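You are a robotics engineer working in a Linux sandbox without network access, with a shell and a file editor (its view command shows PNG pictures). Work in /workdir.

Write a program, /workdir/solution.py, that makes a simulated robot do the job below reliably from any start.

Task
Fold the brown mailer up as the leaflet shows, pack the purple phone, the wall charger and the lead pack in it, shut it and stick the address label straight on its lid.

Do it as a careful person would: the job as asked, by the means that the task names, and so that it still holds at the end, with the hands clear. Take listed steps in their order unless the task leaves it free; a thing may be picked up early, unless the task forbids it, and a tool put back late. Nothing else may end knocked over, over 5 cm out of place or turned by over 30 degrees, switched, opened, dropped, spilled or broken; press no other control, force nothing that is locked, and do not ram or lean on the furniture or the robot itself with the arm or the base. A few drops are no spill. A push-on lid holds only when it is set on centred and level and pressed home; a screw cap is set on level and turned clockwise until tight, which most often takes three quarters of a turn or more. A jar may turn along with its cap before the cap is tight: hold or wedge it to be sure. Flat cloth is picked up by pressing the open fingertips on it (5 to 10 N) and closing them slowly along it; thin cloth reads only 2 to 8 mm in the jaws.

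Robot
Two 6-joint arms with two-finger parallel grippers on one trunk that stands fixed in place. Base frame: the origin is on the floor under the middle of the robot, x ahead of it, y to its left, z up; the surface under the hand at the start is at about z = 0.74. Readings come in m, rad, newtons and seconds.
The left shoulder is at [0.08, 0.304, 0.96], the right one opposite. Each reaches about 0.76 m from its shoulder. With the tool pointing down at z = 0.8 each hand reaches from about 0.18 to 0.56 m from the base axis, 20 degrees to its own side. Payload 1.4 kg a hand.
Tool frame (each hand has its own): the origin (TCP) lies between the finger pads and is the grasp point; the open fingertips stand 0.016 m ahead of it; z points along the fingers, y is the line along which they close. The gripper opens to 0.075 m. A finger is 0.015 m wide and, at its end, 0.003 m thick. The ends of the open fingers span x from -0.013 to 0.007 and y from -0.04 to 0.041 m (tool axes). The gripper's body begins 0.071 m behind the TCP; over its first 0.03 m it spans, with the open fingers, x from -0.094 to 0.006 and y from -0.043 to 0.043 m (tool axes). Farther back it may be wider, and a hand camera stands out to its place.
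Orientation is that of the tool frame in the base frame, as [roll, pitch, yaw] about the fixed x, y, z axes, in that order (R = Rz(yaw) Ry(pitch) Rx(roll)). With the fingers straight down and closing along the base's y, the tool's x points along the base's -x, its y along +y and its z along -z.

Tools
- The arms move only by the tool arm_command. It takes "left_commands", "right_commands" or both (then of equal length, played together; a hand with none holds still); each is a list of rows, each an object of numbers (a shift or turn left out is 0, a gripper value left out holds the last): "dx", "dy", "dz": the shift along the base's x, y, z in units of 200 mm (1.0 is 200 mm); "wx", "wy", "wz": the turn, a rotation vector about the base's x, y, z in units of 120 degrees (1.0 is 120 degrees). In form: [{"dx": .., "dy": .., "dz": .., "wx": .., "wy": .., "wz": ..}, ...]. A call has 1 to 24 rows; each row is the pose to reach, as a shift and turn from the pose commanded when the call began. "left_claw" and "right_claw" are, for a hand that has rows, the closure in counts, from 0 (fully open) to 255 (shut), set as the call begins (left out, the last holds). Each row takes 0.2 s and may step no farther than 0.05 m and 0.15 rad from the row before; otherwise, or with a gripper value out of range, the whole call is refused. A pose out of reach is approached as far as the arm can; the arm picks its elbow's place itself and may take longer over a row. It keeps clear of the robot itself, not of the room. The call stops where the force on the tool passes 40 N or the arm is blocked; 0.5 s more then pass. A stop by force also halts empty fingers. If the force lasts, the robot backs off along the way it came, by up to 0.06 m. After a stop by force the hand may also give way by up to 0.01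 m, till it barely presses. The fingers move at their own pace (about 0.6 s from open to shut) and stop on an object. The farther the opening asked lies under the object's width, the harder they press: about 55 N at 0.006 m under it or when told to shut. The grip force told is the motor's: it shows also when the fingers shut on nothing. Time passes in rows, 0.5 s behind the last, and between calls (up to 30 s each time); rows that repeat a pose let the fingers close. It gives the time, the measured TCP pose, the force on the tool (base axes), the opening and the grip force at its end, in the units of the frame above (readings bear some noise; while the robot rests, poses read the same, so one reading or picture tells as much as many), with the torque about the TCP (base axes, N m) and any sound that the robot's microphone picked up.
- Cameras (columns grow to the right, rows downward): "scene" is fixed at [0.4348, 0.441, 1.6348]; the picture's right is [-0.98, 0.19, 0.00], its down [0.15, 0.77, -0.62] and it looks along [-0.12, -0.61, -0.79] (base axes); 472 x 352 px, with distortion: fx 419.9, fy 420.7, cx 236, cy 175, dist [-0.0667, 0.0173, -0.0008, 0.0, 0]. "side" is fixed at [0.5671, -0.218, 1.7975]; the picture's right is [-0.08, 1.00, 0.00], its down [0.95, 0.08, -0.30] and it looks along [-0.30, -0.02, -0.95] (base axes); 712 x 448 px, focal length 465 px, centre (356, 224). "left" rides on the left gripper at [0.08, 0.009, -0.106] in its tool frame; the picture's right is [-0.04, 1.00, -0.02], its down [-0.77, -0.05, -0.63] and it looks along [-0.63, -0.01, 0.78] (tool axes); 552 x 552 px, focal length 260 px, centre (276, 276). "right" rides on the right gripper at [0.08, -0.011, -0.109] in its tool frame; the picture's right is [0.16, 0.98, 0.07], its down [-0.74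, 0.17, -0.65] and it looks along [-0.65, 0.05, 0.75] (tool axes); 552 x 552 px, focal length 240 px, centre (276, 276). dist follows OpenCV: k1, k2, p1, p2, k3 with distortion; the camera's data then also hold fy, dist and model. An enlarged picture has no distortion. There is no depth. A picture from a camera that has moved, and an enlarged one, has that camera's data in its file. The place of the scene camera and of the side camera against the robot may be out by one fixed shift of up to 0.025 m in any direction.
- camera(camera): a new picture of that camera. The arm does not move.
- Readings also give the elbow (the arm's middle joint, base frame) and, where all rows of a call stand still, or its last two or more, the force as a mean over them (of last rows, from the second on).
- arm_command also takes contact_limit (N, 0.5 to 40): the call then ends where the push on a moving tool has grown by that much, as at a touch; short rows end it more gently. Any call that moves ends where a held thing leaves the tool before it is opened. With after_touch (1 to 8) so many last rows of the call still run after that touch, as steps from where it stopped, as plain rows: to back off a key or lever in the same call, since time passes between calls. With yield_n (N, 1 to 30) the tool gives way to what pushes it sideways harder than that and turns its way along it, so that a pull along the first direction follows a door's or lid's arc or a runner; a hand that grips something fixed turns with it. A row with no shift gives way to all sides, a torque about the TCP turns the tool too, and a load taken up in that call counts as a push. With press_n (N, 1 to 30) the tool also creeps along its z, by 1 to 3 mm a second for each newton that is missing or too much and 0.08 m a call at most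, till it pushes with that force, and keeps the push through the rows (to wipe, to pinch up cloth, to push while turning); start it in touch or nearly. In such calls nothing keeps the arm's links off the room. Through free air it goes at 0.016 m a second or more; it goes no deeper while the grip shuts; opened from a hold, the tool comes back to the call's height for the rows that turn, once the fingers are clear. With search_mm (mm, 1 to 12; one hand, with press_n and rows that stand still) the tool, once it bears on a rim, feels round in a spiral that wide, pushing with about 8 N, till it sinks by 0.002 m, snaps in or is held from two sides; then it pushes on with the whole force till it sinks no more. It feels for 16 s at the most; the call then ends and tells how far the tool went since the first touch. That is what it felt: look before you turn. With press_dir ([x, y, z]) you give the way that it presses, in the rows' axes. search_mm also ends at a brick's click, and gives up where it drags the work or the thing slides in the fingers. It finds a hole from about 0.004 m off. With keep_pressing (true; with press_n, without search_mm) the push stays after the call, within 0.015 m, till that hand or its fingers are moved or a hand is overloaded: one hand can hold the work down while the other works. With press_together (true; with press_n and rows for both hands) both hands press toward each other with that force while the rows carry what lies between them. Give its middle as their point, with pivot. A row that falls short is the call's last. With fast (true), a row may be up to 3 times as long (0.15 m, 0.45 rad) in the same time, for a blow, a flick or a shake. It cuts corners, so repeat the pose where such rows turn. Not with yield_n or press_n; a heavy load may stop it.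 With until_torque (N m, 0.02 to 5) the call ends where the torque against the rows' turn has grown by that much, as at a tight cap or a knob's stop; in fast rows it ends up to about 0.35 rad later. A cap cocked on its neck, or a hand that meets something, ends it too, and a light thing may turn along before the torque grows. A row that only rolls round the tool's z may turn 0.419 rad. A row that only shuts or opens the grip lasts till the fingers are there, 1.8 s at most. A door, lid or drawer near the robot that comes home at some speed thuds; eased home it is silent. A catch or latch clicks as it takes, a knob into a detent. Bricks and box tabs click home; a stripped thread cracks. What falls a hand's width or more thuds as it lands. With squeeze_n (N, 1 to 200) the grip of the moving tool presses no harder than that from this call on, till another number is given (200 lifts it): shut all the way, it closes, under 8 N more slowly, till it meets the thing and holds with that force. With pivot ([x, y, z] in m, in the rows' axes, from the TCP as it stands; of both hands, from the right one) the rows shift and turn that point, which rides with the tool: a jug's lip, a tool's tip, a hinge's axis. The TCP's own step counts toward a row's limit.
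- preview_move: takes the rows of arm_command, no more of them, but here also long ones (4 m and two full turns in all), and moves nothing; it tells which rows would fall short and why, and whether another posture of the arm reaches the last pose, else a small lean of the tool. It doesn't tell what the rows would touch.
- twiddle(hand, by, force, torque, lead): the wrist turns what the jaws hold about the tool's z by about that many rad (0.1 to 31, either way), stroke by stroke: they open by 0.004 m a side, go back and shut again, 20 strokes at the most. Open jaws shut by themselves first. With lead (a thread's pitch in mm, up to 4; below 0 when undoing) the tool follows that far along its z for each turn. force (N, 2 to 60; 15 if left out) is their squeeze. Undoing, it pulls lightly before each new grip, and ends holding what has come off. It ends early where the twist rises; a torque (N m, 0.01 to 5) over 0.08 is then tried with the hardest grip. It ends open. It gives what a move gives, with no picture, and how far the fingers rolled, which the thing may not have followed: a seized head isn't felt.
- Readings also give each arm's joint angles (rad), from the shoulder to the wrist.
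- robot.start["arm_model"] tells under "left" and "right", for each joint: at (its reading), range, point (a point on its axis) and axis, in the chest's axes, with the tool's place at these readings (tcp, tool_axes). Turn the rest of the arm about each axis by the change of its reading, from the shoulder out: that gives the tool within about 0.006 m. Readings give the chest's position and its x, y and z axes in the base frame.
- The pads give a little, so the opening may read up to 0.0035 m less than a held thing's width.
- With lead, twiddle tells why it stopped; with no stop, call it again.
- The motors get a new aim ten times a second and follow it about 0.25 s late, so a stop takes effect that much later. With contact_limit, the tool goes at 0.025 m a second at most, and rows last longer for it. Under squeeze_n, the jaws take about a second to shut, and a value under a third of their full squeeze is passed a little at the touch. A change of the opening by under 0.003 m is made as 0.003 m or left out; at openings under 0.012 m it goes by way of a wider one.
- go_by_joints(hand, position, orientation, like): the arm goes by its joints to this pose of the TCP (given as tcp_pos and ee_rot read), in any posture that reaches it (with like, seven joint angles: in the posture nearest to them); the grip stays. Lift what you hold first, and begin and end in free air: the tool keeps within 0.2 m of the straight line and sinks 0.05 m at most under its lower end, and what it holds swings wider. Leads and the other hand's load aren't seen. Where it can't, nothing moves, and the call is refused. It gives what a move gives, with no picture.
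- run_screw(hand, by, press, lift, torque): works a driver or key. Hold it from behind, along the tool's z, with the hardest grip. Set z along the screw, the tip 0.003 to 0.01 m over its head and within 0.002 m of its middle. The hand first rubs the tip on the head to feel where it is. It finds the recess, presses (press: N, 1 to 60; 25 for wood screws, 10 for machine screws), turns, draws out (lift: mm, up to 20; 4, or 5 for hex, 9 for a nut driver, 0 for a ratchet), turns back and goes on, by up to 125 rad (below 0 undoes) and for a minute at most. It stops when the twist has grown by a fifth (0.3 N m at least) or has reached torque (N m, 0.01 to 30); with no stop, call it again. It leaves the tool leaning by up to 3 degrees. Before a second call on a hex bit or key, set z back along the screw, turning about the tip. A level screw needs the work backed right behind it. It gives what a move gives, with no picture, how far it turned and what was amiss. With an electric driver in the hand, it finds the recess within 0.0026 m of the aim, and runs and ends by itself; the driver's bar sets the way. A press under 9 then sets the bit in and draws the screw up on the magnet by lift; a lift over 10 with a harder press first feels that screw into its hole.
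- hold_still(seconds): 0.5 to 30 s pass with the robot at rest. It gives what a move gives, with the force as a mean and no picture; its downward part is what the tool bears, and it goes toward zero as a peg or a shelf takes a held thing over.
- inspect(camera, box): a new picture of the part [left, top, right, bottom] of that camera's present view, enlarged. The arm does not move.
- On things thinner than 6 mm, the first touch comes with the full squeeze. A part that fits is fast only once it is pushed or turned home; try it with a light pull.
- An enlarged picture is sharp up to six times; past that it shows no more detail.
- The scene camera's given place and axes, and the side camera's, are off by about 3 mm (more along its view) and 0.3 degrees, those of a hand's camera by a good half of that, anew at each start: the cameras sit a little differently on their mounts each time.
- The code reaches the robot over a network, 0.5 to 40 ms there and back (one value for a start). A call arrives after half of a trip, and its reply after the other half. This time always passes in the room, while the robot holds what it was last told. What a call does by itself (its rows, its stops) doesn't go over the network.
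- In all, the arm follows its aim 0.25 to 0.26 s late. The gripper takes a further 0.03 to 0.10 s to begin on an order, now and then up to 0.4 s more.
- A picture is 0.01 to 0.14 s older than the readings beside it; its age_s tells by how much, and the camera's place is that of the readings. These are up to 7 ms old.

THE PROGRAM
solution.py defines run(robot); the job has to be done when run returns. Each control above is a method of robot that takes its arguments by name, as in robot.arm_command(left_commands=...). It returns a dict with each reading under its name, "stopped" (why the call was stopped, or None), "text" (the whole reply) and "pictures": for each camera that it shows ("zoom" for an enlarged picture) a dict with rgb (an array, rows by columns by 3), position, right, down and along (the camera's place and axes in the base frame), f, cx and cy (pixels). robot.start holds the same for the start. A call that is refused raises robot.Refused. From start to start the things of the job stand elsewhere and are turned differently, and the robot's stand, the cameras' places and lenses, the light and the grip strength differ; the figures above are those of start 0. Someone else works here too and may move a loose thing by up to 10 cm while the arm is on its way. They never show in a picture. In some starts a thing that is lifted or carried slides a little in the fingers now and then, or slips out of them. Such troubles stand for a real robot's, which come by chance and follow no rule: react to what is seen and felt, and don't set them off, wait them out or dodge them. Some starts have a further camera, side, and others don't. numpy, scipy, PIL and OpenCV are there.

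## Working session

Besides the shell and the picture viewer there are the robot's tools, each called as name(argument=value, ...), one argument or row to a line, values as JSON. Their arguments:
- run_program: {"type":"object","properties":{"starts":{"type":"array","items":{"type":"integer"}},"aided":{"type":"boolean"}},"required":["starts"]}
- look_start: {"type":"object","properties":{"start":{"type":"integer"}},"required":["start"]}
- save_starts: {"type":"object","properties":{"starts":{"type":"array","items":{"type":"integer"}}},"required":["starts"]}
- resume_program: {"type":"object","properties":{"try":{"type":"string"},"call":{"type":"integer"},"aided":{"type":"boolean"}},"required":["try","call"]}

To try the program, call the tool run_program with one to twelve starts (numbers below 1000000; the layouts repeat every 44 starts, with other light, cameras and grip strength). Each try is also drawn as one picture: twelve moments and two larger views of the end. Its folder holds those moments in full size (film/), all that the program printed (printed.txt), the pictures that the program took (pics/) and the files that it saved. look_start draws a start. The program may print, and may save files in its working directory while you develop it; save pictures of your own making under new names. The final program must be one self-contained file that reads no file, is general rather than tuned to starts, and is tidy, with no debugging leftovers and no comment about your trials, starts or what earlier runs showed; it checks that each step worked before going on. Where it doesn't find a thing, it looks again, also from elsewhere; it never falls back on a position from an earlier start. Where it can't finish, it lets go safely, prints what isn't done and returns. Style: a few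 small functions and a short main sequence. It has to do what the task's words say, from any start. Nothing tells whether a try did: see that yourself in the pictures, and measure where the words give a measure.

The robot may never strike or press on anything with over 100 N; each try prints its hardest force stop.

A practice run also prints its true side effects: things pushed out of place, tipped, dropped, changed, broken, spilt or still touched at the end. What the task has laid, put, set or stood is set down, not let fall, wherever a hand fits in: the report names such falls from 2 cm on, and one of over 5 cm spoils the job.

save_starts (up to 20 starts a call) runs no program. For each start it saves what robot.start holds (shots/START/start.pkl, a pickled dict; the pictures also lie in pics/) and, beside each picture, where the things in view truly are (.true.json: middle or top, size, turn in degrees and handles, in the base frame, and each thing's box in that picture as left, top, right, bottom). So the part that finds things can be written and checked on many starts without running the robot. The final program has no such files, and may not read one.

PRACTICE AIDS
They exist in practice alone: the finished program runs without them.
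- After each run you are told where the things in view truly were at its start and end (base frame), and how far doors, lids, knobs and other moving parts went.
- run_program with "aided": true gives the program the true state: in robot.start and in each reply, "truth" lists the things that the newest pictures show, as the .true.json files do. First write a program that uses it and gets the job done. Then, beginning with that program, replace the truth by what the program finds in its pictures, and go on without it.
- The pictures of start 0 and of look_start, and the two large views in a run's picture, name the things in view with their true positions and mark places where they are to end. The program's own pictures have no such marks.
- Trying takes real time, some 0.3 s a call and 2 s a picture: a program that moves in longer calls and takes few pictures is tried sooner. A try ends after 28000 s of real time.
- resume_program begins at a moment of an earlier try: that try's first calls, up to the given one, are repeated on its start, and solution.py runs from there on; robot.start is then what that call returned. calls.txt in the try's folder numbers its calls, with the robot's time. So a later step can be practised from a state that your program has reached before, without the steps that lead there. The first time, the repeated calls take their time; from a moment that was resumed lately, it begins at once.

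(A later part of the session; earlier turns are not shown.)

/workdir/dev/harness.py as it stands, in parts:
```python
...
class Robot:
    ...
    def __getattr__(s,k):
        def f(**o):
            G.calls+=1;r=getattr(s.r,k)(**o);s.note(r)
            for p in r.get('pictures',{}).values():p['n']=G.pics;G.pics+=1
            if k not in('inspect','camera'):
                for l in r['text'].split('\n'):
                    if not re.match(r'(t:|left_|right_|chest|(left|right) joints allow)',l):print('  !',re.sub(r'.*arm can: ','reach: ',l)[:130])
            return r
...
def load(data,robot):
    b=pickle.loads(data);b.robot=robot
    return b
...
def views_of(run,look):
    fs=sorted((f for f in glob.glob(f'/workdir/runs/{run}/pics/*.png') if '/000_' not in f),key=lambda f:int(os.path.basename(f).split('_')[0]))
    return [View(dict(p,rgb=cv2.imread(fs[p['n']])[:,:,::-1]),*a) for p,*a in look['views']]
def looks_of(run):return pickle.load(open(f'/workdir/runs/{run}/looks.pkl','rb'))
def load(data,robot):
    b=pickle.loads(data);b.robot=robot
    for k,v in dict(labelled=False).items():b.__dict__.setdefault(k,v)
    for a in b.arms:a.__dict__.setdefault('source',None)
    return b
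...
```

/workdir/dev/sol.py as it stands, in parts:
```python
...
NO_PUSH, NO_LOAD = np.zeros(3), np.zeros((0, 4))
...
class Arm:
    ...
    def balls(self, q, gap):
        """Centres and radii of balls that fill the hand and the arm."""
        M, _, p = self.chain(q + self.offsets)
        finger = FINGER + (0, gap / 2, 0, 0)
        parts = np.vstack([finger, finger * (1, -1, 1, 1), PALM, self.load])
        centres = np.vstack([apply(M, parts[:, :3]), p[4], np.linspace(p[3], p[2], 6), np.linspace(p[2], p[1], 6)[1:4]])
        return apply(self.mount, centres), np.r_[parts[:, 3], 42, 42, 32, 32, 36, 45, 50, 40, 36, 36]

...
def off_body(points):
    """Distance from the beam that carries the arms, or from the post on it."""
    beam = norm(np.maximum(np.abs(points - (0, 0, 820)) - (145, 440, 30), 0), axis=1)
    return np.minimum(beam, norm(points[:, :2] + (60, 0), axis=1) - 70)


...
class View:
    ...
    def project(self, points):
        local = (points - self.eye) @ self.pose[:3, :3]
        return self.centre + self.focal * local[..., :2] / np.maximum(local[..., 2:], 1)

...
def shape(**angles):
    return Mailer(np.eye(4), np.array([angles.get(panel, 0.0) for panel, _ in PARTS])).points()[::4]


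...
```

```bash
cd /workdir && ./last 46 150 200 092; echo; ./last 46 340 402 092
```

```text
#151 carry15 |l g50/8 f0 -1 -2 p350 -294 -0
#152 carry17 |l g64/0 f0 -1 -2 p347 -293 2
#153 carry18 |l g64/0 f0 0 0 p347 -300 40
#160 slide_alon16 LOOK12 [376 -233 95] : e1 -0 0 T+98 q0.77 ~
#161 slide_alon18 |l g0/40 f-1 -2 -8 p129 -21 -4|r g0/40 f-1 0 -8 p-57 152 -1
#162 slide_alon19 [398 -124 137] |l g0/41 f1 1 -6 p152 -5 -2|r g0/40 f0 -3 -7 p-62 132 -2
#163 slide_alon21 |l g0/40 f1 0 -6 p151 -5 -2|r g0/41 f-1 -2 -7 p-62 132 -2
#164 slide_alon22 |l g0/40 f0 0 -1 p149 -5 32|r g0/40 f0 0 0 p-63 131 33
#168 slide_alon24 LOOK13 [398 -124 137] : e-2 -0 1 q0.86 ~
#174 slide_alon16 LOOK14 [398 -124 137] : e-2 -0 1 q0.89 ~
#175 slide_alon18 |l g0/40 f-1 0 -6 p-50 -86 -5|r g0/40 f-1 1 -7 p-60 249 -2
 ! stops so far: 1, the hardest at 41 N
 ! stopped in row 20 (right hand): the force on the tool passed its limit at 41 N (the readings are from after the stop); the command
#177 slide_alon19 [303 -1 179] |l g0/40 f0 0 0 p-40 -96 -2|r g0/1 f0 0 0 p-171 267 -3
TROUBLE in raise_front_wall 177 Trouble: stopped in row 20 (right hand): the force on the tool passed its limit at 41 N (the readings are from after the stop)
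 ! stops so far: 1, the hardest at 41 N
#178 let_go4 |l g0/40 f0 -1 -2 p-41 -93 -1
 ! stops so far: 1, the hardest at 41 N
#179 let_go4 |l g30/0 f0 0 0 p-42 -95 -1
 ! stops so far: 1, the hardest at 41 N
#180 let_go4 |l g30/0 f1 0 1 p-47 -92 47
 ! stops so far: 1, the hardest at 41 N
#181 let_go4 |r g0/0 f0 0 2 p-170 271 -2
 ! stops so far: 1, the hardest at 41 N
#182 let_go4 |r g30/0 f1 1 1 p-176 270 0
 ! stops so far: 1, the hardest at 41 N
#183 let_go4 |r g30/0 f2 1 3 p-166 255 44
 ! stops so far: 1, the hardest at 41 N
 ! stops so far: 1, the hardest at 41 N
 ! stops so far: 1, the hardest at 41 N
 ! stops so far: 1, the hardest at 41 N
#191 take_stock3 LOOK15 [303 -1 179] : e56 -34 -18 B-40 L-31 T-36 rfe+12 lfe+4 lbe+108 q0.05 ~lo115 li70
Trouble: the mailer was lost from sight
 ! stops so far: 1, the hardest at 41 N
#192 let_go4 |l g20/0 f0 0 0 p18 -250 281
 ! stops so far: 1, the hardest at 41 N
#193 let_go4 |l g30/0 f0 0 0 p18 -250 281
 ! stops so far: 1, the hardest at 41 N
#194 let_go4 |l g30/0 f1 0 -1 p21 -248 331
 ! stops so far: 1, the hardest at 41 N
#195 let_go4 |r g20/0 f0 0 0 p11 250 279
 ! stops so far: 1, the hardest at 41 N
#196 let_go4 |r g30/0 f0 0 0 p11 250 279
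 ! stops so far: 1, the hardest at 41 N
#197 let_go4 |r g30/0 f0 0 0 p11 250 278
 ! stops so far: 1, the hardest at 41 N

#340 raise_back16 B=87 |r g30/0 f0 0 0 p207 -74 122
#344 raise_back17 LOOK36 [375 -5 -93] : e-4 -1 1 ri-7 li+5 q0.72 ~ro5
 ! stops so far: 1, the hardest at 41 N
 ! stops so far: 1, the hardest at 41 N
#346 raise_back20 [353 -13 -88] B=147 lbe=-26 |l g1/52 f1 5 -10 p-116 31 26
 ! stops so far: 1, the hardest at 41 N
#347 raise_back21 [389 -6 -84] B=88 lbe=-14 |l g1/52 f0 -1 0 p-121 61 36
#351 raise_back22 LOOK37 [387 -6 -83] : e-2 0 0 lt-5 li+6 q0.67 ~rt4
 ! stops so far: 1, the hardest at 41 N
#352 raise_back24 [387 -6 -83] |l g1/52 f0 0 0 p-120 63 36
 ! stops so far: 1, the hardest at 41 N
#353 raise_back24 B=82 lbe=-11 |l g30/0 f-1 0 1 p-120 61 36
 ! stops so far: 1, the hardest at 41 N
#354 raise_back24 |l g30/0 f0 -1 -1 p-161 81 64
#358 raise_back25 LOOK38 [387 -6 -83] : e-4 -1 1 lt-6 li+6 q0.74 ~
== #354 raise_back_wall t578 [387 -6 -83] 
 ! stops so far: 1, the hardest at 41 N
#363 hold7 LOOK39 [387 -6 -83] : e-3 -1 1 lt-6 li+6 q0.70 ~
 ! stops so far: 1, the hardest at 41 N
#364 hold8 rbe=-3 |r g40/0 f1 0 1 p58 -64 45
 ! stops so far: 1, the hardest at 41 N
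#365 hold9 [389 -6 -83] |r g2/52 f-1 0 -1 p58 -64 45
 ! stops so far: 1, the hardest at 41 N
#366 hold12 [387 1 -86] |r g2/52 f0 0 0 p59 -62 45
 ! stops so far: 1, the hardest at 41 N
#367 hold13 [387 -0 -86] |r g2/52 f0 0 -11 p60 -64 44
#371 hold14 LOOK40 [387 -0 -86] : e-4 -1 1 lt-6 li+6 q0.66 ~
 ! stops so far: 1, the hardest at 41 N
 ! stops so far: 1, the hardest at 41 N
 ! stops so far: 1, the hardest at 41 N
#374 fold_ear7 B=67 lbe=144 |l g0/39 f1 1 -2 p-51 30 21
 ! stops so far: 1, the hardest at 41 N
#375 fold_ear8 lbe=82 |l g0/39 f1 0 -1 p-118 12 85
#379 fold_ear9 LOOK41 [387 -0 -86] : e-4 -0 1 lt-6 li+5 q0.66 ~
 ! stops so far: 1, the hardest at 41 N
 ! stops so far: 1, the hardest at 41 N
 ! stops so far: 1, the hardest at 41 N
#382 fold_ear7 lfe=156 |l g0/39 f-1 0 2 p-54 -39 27
 ! stops so far: 1, the hardest at 41 N
#383 fold_ear8 lfe=89 |l g0/40 f1 0 -1 p-119 -23 84
#387 fold_ear9 LOOK42 [387 -0 -86] : e-4 -0 1 lt-7 li+4 q0.65 ~
 ! stops so far: 1, the hardest at 41 N
 ! stops so far: 1, the hardest at 41 N
#389 raise_side5 [387 -4 -86 t7] |r g2/52 f-1 0 1 p62 -63 43
 ! stops so far: 1, the hardest at 41 N
#390 raise_side6 [387 -3 -86 t7] |l g0/39 f0 0 1 p-197 -14 -4
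 ! stops so far: 1, the hardest at 41 N
#391 raise_side7 [376 -9 -87] lo=8 lt=7 li=6 |r g2/53 f-8 4 -23 p60 -63 44
 ! stops so far: 1, the hardest at 41 N
#392 raise_side8 [377 -7 -87] lo=48 |l g0/40 f-1 -1 0 p-160 -1 88
 ! stops so far: 1, the hardest at 41 N
#393 raise_side9 lbe=88 lo=87 |l g66/0 f1 1 -2 p-121 -3 94
 ! stops so far: 1, the hardest at 41 N
#394 raise_side10 [379 -3 -87] F=92 lbe=97 lo=90 lt=51 li=21 |r g2/52 f-2 1 -15 p60 -59 44|l g66/0 f0 1 -3 p-81 -4 73
#398 raise_side13 LOOK43 [379 -3 -87] : e-5 -1 1 lfe+15 lt-13 li+14 q0.78 ~
 ! stops so far: 1, the hardest at 41 N
#399 hold_back_4 |r g2/52 f-1 0 -2 p59 -58 45
 ! stops so far: 1, the hardest at 41 N
#400 hold_back_4 F=86 |r g30/0 f0 0 0 p60 -58 45
 ! stops so far: 1, the hardest at 41 N
#401 hold_back_4 |r g30/0 f0 -1 0 p97 -53 76
TROUBLE in fold_left_side 401 Trouble: the right hand is 11 mm short of its goal
 ! stops so far: 1, the hardest at 41 N
#402 let_go4 [379 -4 -87] |l g66/0 f0 0 -1 p-83 -3 74
 ! stops so far: 1, the hardest at 41 N
```

```bash
cd /workdir && ./last 44 96 290 092 | cut -c1-150
```

```text
#97 map_room2 go [257 -145 -99] |l g20/0 f0 0 0 p-396 -30 242
#106 LABEL4 1.80 e-1 3 1
== #103 map_room t190 [257 -145 -99] 
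#109 ITEM6 phone 0.50 e-0 -1 -1
#109 ITEM7 lead 0.62 e1 -5 -6
#109 ITEM8 charg 0.85 e11 -1 0
== #103 find_items t190 [257 -145 -99] 
== #103 plan_spots t190 [257 -145 -99] 
#114 ITEM9 phone 0.60 e2 -1 -1
#115 carry8 |r g75/0 f0 0 -1 p-193 45 5
#116 carry9 |r g48/16 f0 0 0 p-197 48 6
#117 carry11 |r g48/11 f1 0 2 p-195 47 36
#119 carry15 |r g48/11 f0 1 -2 p221 128 4
#120 carry17 |r g62/0 f0 0 0 p221 131 2
#121 carry18 |r g62/0 f0 0 0 p221 134 38
#127 ITEM10 charg 0.51 e13 -3 -0
#128 carry8 |l g75/0 f-1 -1 2 p-159 299 3
#129 carry9 |l g42/0 f0 0 0 p-158 299 3
#130 carry11 |l g34/12 f0 0 0 p-159 297 39
#132 carry15 |l g34/11 f0 0 -2 p-163 83 3
#133 carry17 [256 -145 -99] |l g48/0 f0 0 -1 p-164 84 1
#134 carry18 |l g48/0 f0 0 -1 p-161 90 39
#140 ITEM12 phone 0.60 e-2 -3 -1
#140 ITEM13 lead 0.59 e1 -5 -6
#140 ITEM14 charg 0.74 e8 2 -1
#145 ITEM15 charg 0.77 e-10 -3 -2
#149 ITEM16 charg 0.71 e11 2 1
#150 carry8 |r g75/0 f-1 0 -1 p-206 152 5
#151 carry9 |r g42/0 f1 0 1 p-207 151 5
#152 carry11 |r g33/12 f-1 0 -1 p-205 152 38
 ! reach: row 1 (row 1: the arm would meet the robot's body; short by 0.008 m and 0.017 rad)
#154 carry15 |r g33/11 f0 0 0 p269 43 31
TROUBLE in raise_front_wall 154 Trouble: a pose was out of reach
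#157 put_back5 |r g33/11 f0 0 -1 p-204 151 5
#158 let_go4 |l g20/0 f0 0 0 p-544 -52 241
#159 let_go4 |l g30/0 f0 0 0 p-543 -52 241
#160 let_go4 |l g30/0 f0 0 0 p-543 -52 241
#161 let_go4 |r g33/11 f0 0 -2 p-204 152 5
#162 let_go4 |r g33/11 f1 0 0 p-204 152 5
#163 let_go4 |r g33/11 f-1 0 -4 p-168 154 42
#169 take_stock3 LOOK17 [256 -145 -99] : e0 -0 -1 q0.82 ~
#172 ITEM19 phone 0.59 e-2 -0 -1
#172 ITEM20 lead 0.58 e1 -5 -6
#172 ITEM21 charg 0.57 e224 210 31
#177 ITEM22 lead 0.47 e-4 9 -12
#179 rake16 [235 -147 -99] |r g34/9 f0 0 0 p-7 287 50
#182 ITEM23 lead 0.51 e-5 -2 4
#186 ITEM24 lead 0.44 e-2 6 -2
#190 ITEM25 lead 0.41 e-4 9 -11
#192 rake16 |r g34/9 f0 1 -1 p-7 290 51
#195 ITEM26 lead 0.43 e-4 -7 13
#199 ITEM27 lead 0.38 e-10 13 -26
#203 ITEM28 lead 0.38 e-9 11 -29
#205 rake16 |r g34/10 f0 1 -1 p-6 292 52
#208 ITEM29 lead 0.37 e-6 -7 16
#212 ITEM30 lead 0.33 e-9 12 -29
#217 ITEM32 phone 0.59 e-2 -3 -1
#217 ITEM33 lead 0.40 e2 -23 -14
#217 ITEM34 charg 0.57 e227 208 30
#222 ITEM35 lead 0.38 e-6 23 -17
#224 rake16 [231 -147 -99] |r g34/9 f0 1 -1 p-12 291 51
#227 ITEM36 lead 0.38 e-4 -8 16
#231 ITEM37 lead 0.33 e-10 12 -29
#236 ITEM39 phone 0.58 e-2 -3 -1
#236 ITEM40 lead 0.40 e2 -23 -14
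#236 ITEM41 charg 0.57 e224 208 29
TROUBLE in raise_front_wall 233 Trouble: the lead pack could not be put aside
#237 let_go4 |l g20/0 f0 0 0 p-399 -3 272
#238 let_go4 |l g30/0 f0 0 0 p-398 -2 272
#239 let_go4 |l g30/0 f0 0 0 p-399 -2 272
#240 let_go4 |r g34/10 f0 0 -1 p90 74 272
#241 let_go4 |r g34/10 f0 0 0 p91 73 271
#242 let_go4 |r g34/10 f0 0 0 p91 74 271
#245 take_stock3 LOOK42 [231 -147 -99] : e-0 0 -0 F+94 q0.66 ~lfe-5
#248 ITEM44 phone 0.59 e-2 -3 -1
#248 ITEM45 lead 0.41 e2 -23 -14
#248 ITEM46 charg 0.56 e228 210 29
== #242 raise_front_wall t383 [231 -147 -99] 
 ! reach: row 13 (row 13: the arm would meet the robot's body; short by 0.007 m and 0.035 rad)
 ! heard: thud
#249 hold7 go [229 -148 -99] |r g40/0 f0 0 0 p125 -25 105
TROUBLE in raise_back_wall 249 Trouble: a pose was out of reach
#250 let_go4 |l g30/0 f0 0 0 p-401 -1 272
#251 let_go4 |l g30/0 f0 0 0 p-400 -1 272
#252 let_go4 |l g30/0 f0 0 0 p-400 -1 272
#253 let_go4 |r g40/0 f1 -1 0 p122 -21 104
#254 let_go4 |r g30/0 f2 0 2 p120 -21 104
#255 let_go4 |r g30/0 f1 -2 -1 p149 -14 143
#261 take_stock3 LOOK47 [229 -148 -99] : e-0 1 -0 F+95 q0.67 ~lfe-6
#264 ITEM49 phone 0.58 e-2 -0 -1
#264 ITEM50 lead 0.43 e-2 -8 13
#264 ITEM51 charg 0.74 e11 0 2
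== #258 raise_front_wall t401 [229 -148 -99] 
 ! reach: row 14 (row 14: the arm would meet the robot's body; short by 0.013 m and 0.087 rad)
 ! stops so far: 1
 ! stopped in row 14 (right hand): the arm was blocked (arm near the robot's body)
TROUBLE in raise_back_wall 265 Trouble: stopped in row 14 (right hand): the arm was blocked (arm near the robot's body)
 ! stops so far: 1
#266 let_go4 |l g30/0 f0 0 0 p-400 0 271
 ! stops so far: 1
#267 let_go4 |l g30/0 f0 0 0 p-400 0 271
 ! stops so far: 1
#268 let_go4 |l g30/0 f0 0 0 p-400 0 271
 ! stops so far: 1
#269 let_go4 |r g40/0 f-1 1 1 p138 -16 122
 ! stops so far: 1
#270 let_go4 |r g30/0 f-1 0 0 p139 -16 122
 ! stops so far: 1
#271 let_go4 |r g30/0 f-1 1 0 p163 -6 166
 ! stops so far: 1
 ! stops so far: 1
 ! stops so far: 1
GAVE UP folding the mailer
END t418 phone 215 157 7 -117 | pack -42 407 7 163 | charg 85 77 9 126 | label 363 -0 74 -15 | 0 0 -0 -0 0 0 -0 0 0 0 -0 0 0 -0 0 0
== #274 JOBS t418 [229 -148 -99] 
```

```bash
cd /workdir && sed -i "s/if not re.match(r'(t:|left_/if not re.match(r'(stops so far|t:|left_/" dev/harness.py; cat dev/see.py; ./py dev/see.py 092_start46 14,15 0,1 500
```

```text
# ./py dev/see.py RUN look,look [cams] [width]: the looks' pictures with the true (green) model drawn on
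from harness import *
def overlay(v,box,im,col,k):
    for p in PARTS:
        P=box.rim(*p)[:,0];ok=box.trace(v.eye,P,PARTS)[0]<3
        for x in v.project(P[ok]):cv2.circle(im,tuple(np.int32((x+.5)*k*16)),12,col,-1,cv2.LINE_AA,4)
def see(run,looks,cams=None,w=330,boxes=None,cols=5):
    run=glob.glob(f'/workdir/runs/{run}*')[0].split('/')[-1];L=looks_of(run);ims=[]
    for i in looks:
        for j,v in enumerate(views_of(run,L[i])):
            if cams and str(j) not in cams:continue
            im=np.uint8(np.clip((v.rgb-8)/255,0,1)**.8*255)[:,:,::-1];k=w/max(im.shape[:2]);im=cv2.resize(im,None,fx=k,fy=k,interpolation=cv2.INTER_AREA)
            if boxes:overlay(v,boxes[i],im,(0,0,255),k)
            ims.append(np.pad(im,((0,w-im.shape[0]),(0,w-im.shape[1]),(0,0))))
    cols=min(cols,len(ims));ims+=[0*ims[0]]*(-len(ims)%cols);cv2.imwrite('/tmp/m.png',np.vstack([np.hstack(ims[i:i+cols]) for i in range(0,len(ims),cols)]))
if __name__=='__main__':a=sys.argv+[None]*3;see(a[1],eval(a[2]+','),a[3],int(a[4] or 330),cols=int(a[5] or 4))
```

View /tmp/m.png

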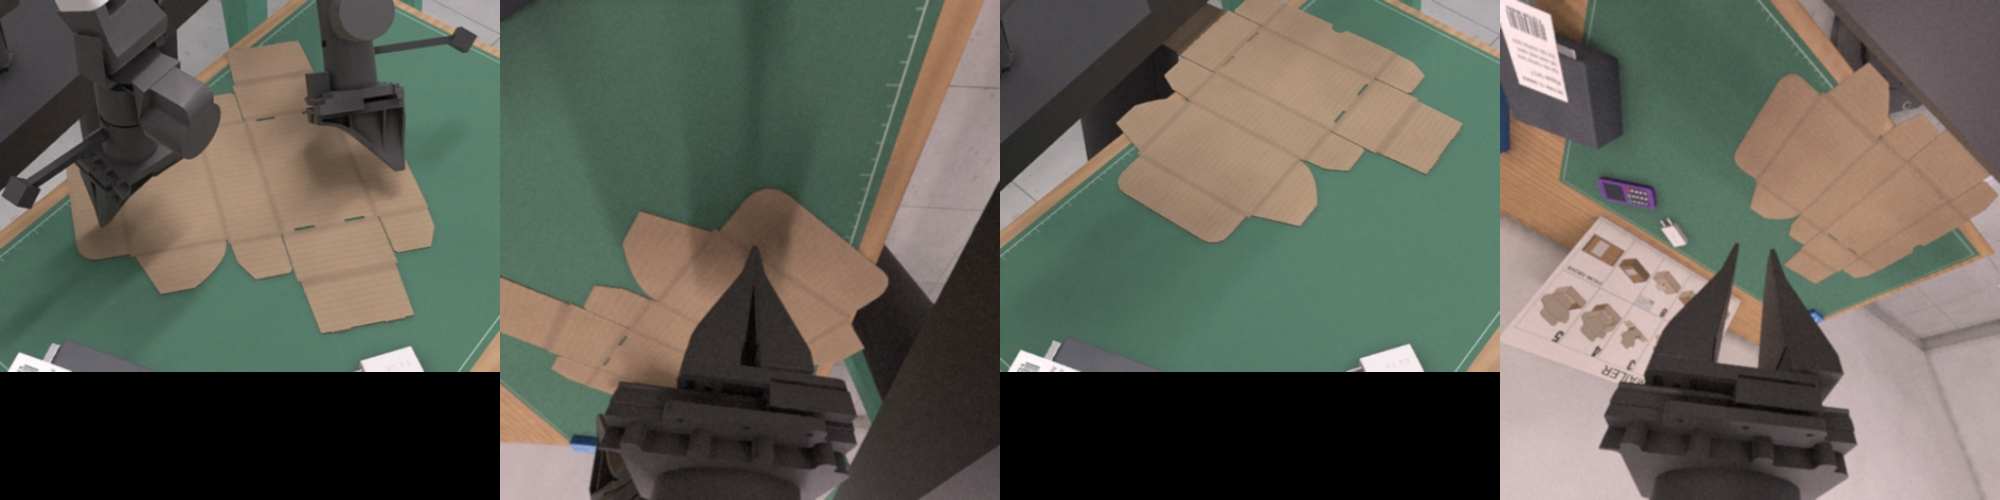

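```bash
cd /workdir && cat > /tmp/c.py <<'E'
from harness import *
L=looks_of('092_start46');vs=views_of('092_start46',L[15])+views_of('092_start46',L[0])
ims=[]
for v in (vs[0],vs[2],vs[3]):
    im=np.uint8(np.clip((v.rgb-8)/255,0,1)**.5*255)[:,:,::-1];k=650/max(im.shape[:2]);im=cv2.resize(im,None,fx=k,fy=k)
    for x in range(0,201,50):
        for y in range(-150,151,50):
            p=v.project(np.array([x,y,742.]))*k;cv2.circle(im,tuple(np.int32(p)),2,(0,0,255) if x==100 else (0,255,255),-1)
    ims.append(np.pad(im,((0,650-im.shape[0]),(0,650-im.shape[1]),(0,0))))
cv2.imwrite('/tmp/m.png',np.hstack(ims))
E
./py /tmp/c.py; grep -E '^17[5-7] ' runs/092_start46/calls.txt
```

```text
175 282.4 s arm_command
176 287.8 s arm_command
177 292.2 s arm_command
```

View /tmp/m.png

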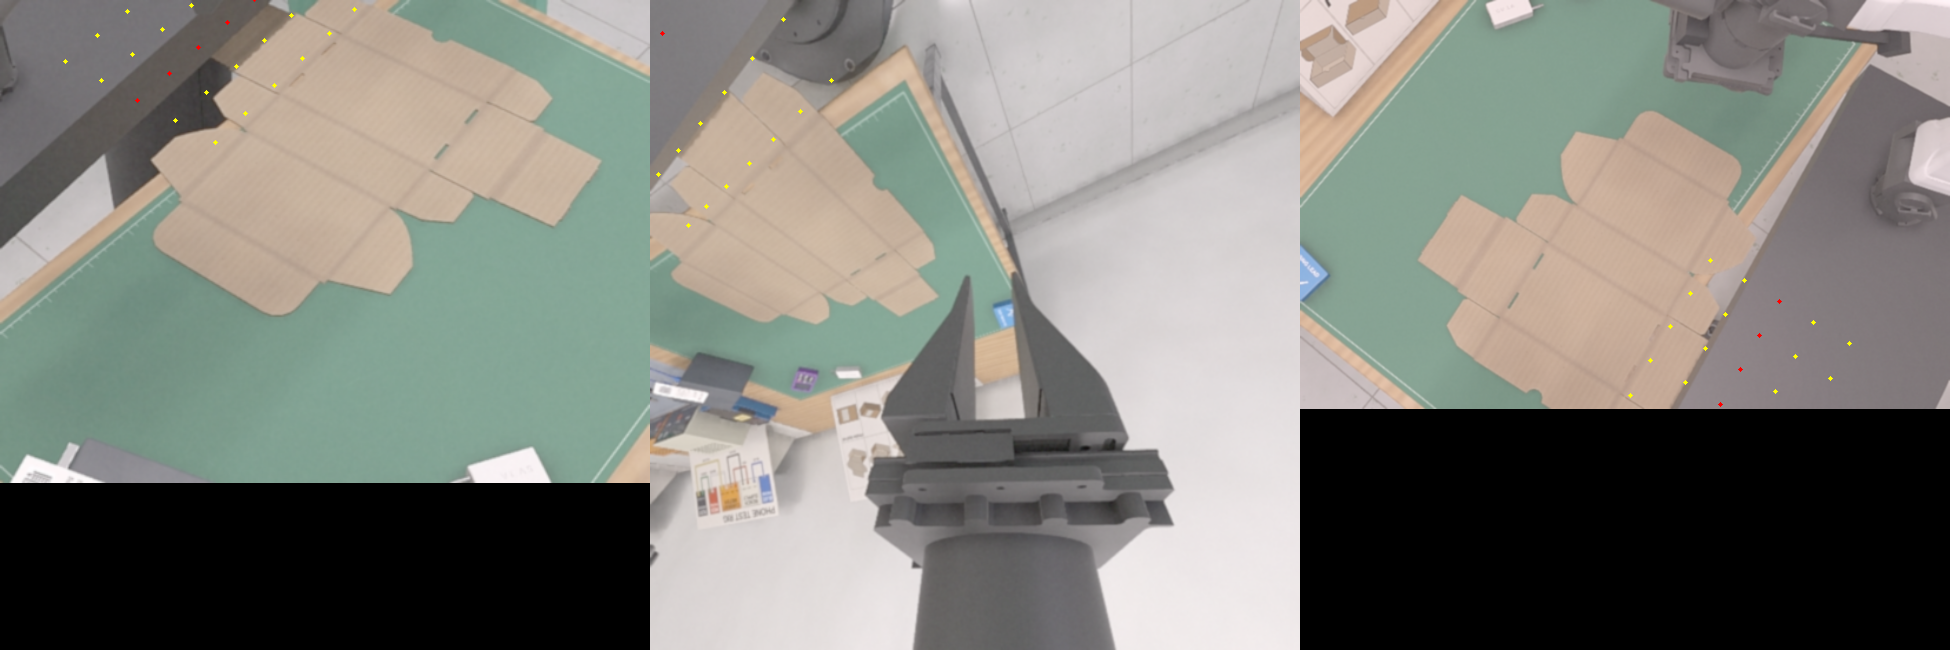

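```bash
cd /workdir && cat > /tmp/c.py <<'E'
from harness import *
d=pickle.load(open('/workdir/runs/092_start44/state.pkl','rb'))
for k,(name,c,W,tr,data) in d.items():
    if name=='trouble' and c in(154,249,265):
        b=pickle.loads(data);a=b.right;print(c,a.q,a.gap);print(a.pose)
        a.mount=np.eye(4);a.offsets*=0;a.load=NO_LOAD
        C,r=a.balls(a.q,a.gap);m=off_body(C)-r
        for i in np.argsort(m)[:4]:print(i,len(m),C[i],r[i],m[i])
print(a.points,a.low,a.high)
E
./py /tmp/c.py; grep -il "would meet" runs/*/log.txt runs/*/printed.txt | tr '\n' ' '
```

```text
154 [-0.3 -0.1  2.9 -0.   2.   0.7] 33.4
[[  -0.3    0.9    0.2  256.8]
 [   0.7    0.4   -0.6 -417.8]
 [  -0.6   -0.    -0.8  784.1]
 [   0.     0.     0.     1. ]]
37 48 [ 190.6 -284.4  832.8] 20.0 25.575247434614482
29 48 [ 199.1 -381.7  854.2] 13.0 41.31075091894874
36 48 [ 205.7 -314.8  852.5] 9.0 51.795371422838116
26 48 [ 208.6 -400.5  869.5] 13.0 53.54637272209109
249 [-0.3 -0.3  2.6  1.1  0.9 -1.6] 39.5
[[  -0.4   -0.9   -0.   184.8]
 [  -0.8    0.3    0.6 -267.5]
 [  -0.6    0.2   -0.8  858.3]
 [   0.     0.     0.     1. ]]
0 48 [ 160.  -258.8  867.4] 4.0 18.953977749693063
1 48 [ 158.7 -268.9  881.2] 6.0 28.03881342773436
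3 48 [ 157.5 -280.9  897.3] 8.0 40.90901262754618
37 48 [ 156.3 -403.1  910.1] 20.0 41.11211831731551
265 [-0.2 -0.3  2.5  1.2  1.  -1.4] 39.5
[[  -0.5   -0.9   -0.1  196.2]
 [  -0.8    0.4    0.5 -278.1]
 [  -0.4    0.3   -0.9  875.2]
 [   0.     0.     0.     1. ]]
0 48 [ 172.3 -267.   885.2] 4.0 40.56064306623865
1 48 [ 171.8 -275.3  900.2] 6.0 50.91214319150039
2 48 [ 180.9 -259.8  909.1] 6.0 63.107064775169064
3 48 [ 171.6 -285.2  917.7] 8.0 64.72948042370948
[[  60.  -299.9  919.1]
 [  80.  -299.5  960. ]
 [  53.5 -300.  1222.7]
 [ 305.3 -295.7 1237.9]
 [ 344.9 -295.  1164. ]
 [ 305.4 -295.3 1128.6]] [-2.6 -1.5  0.  -1.5  0.  -2.1] [3.  2.1 3.1 1.5 3.1 2.1]
```

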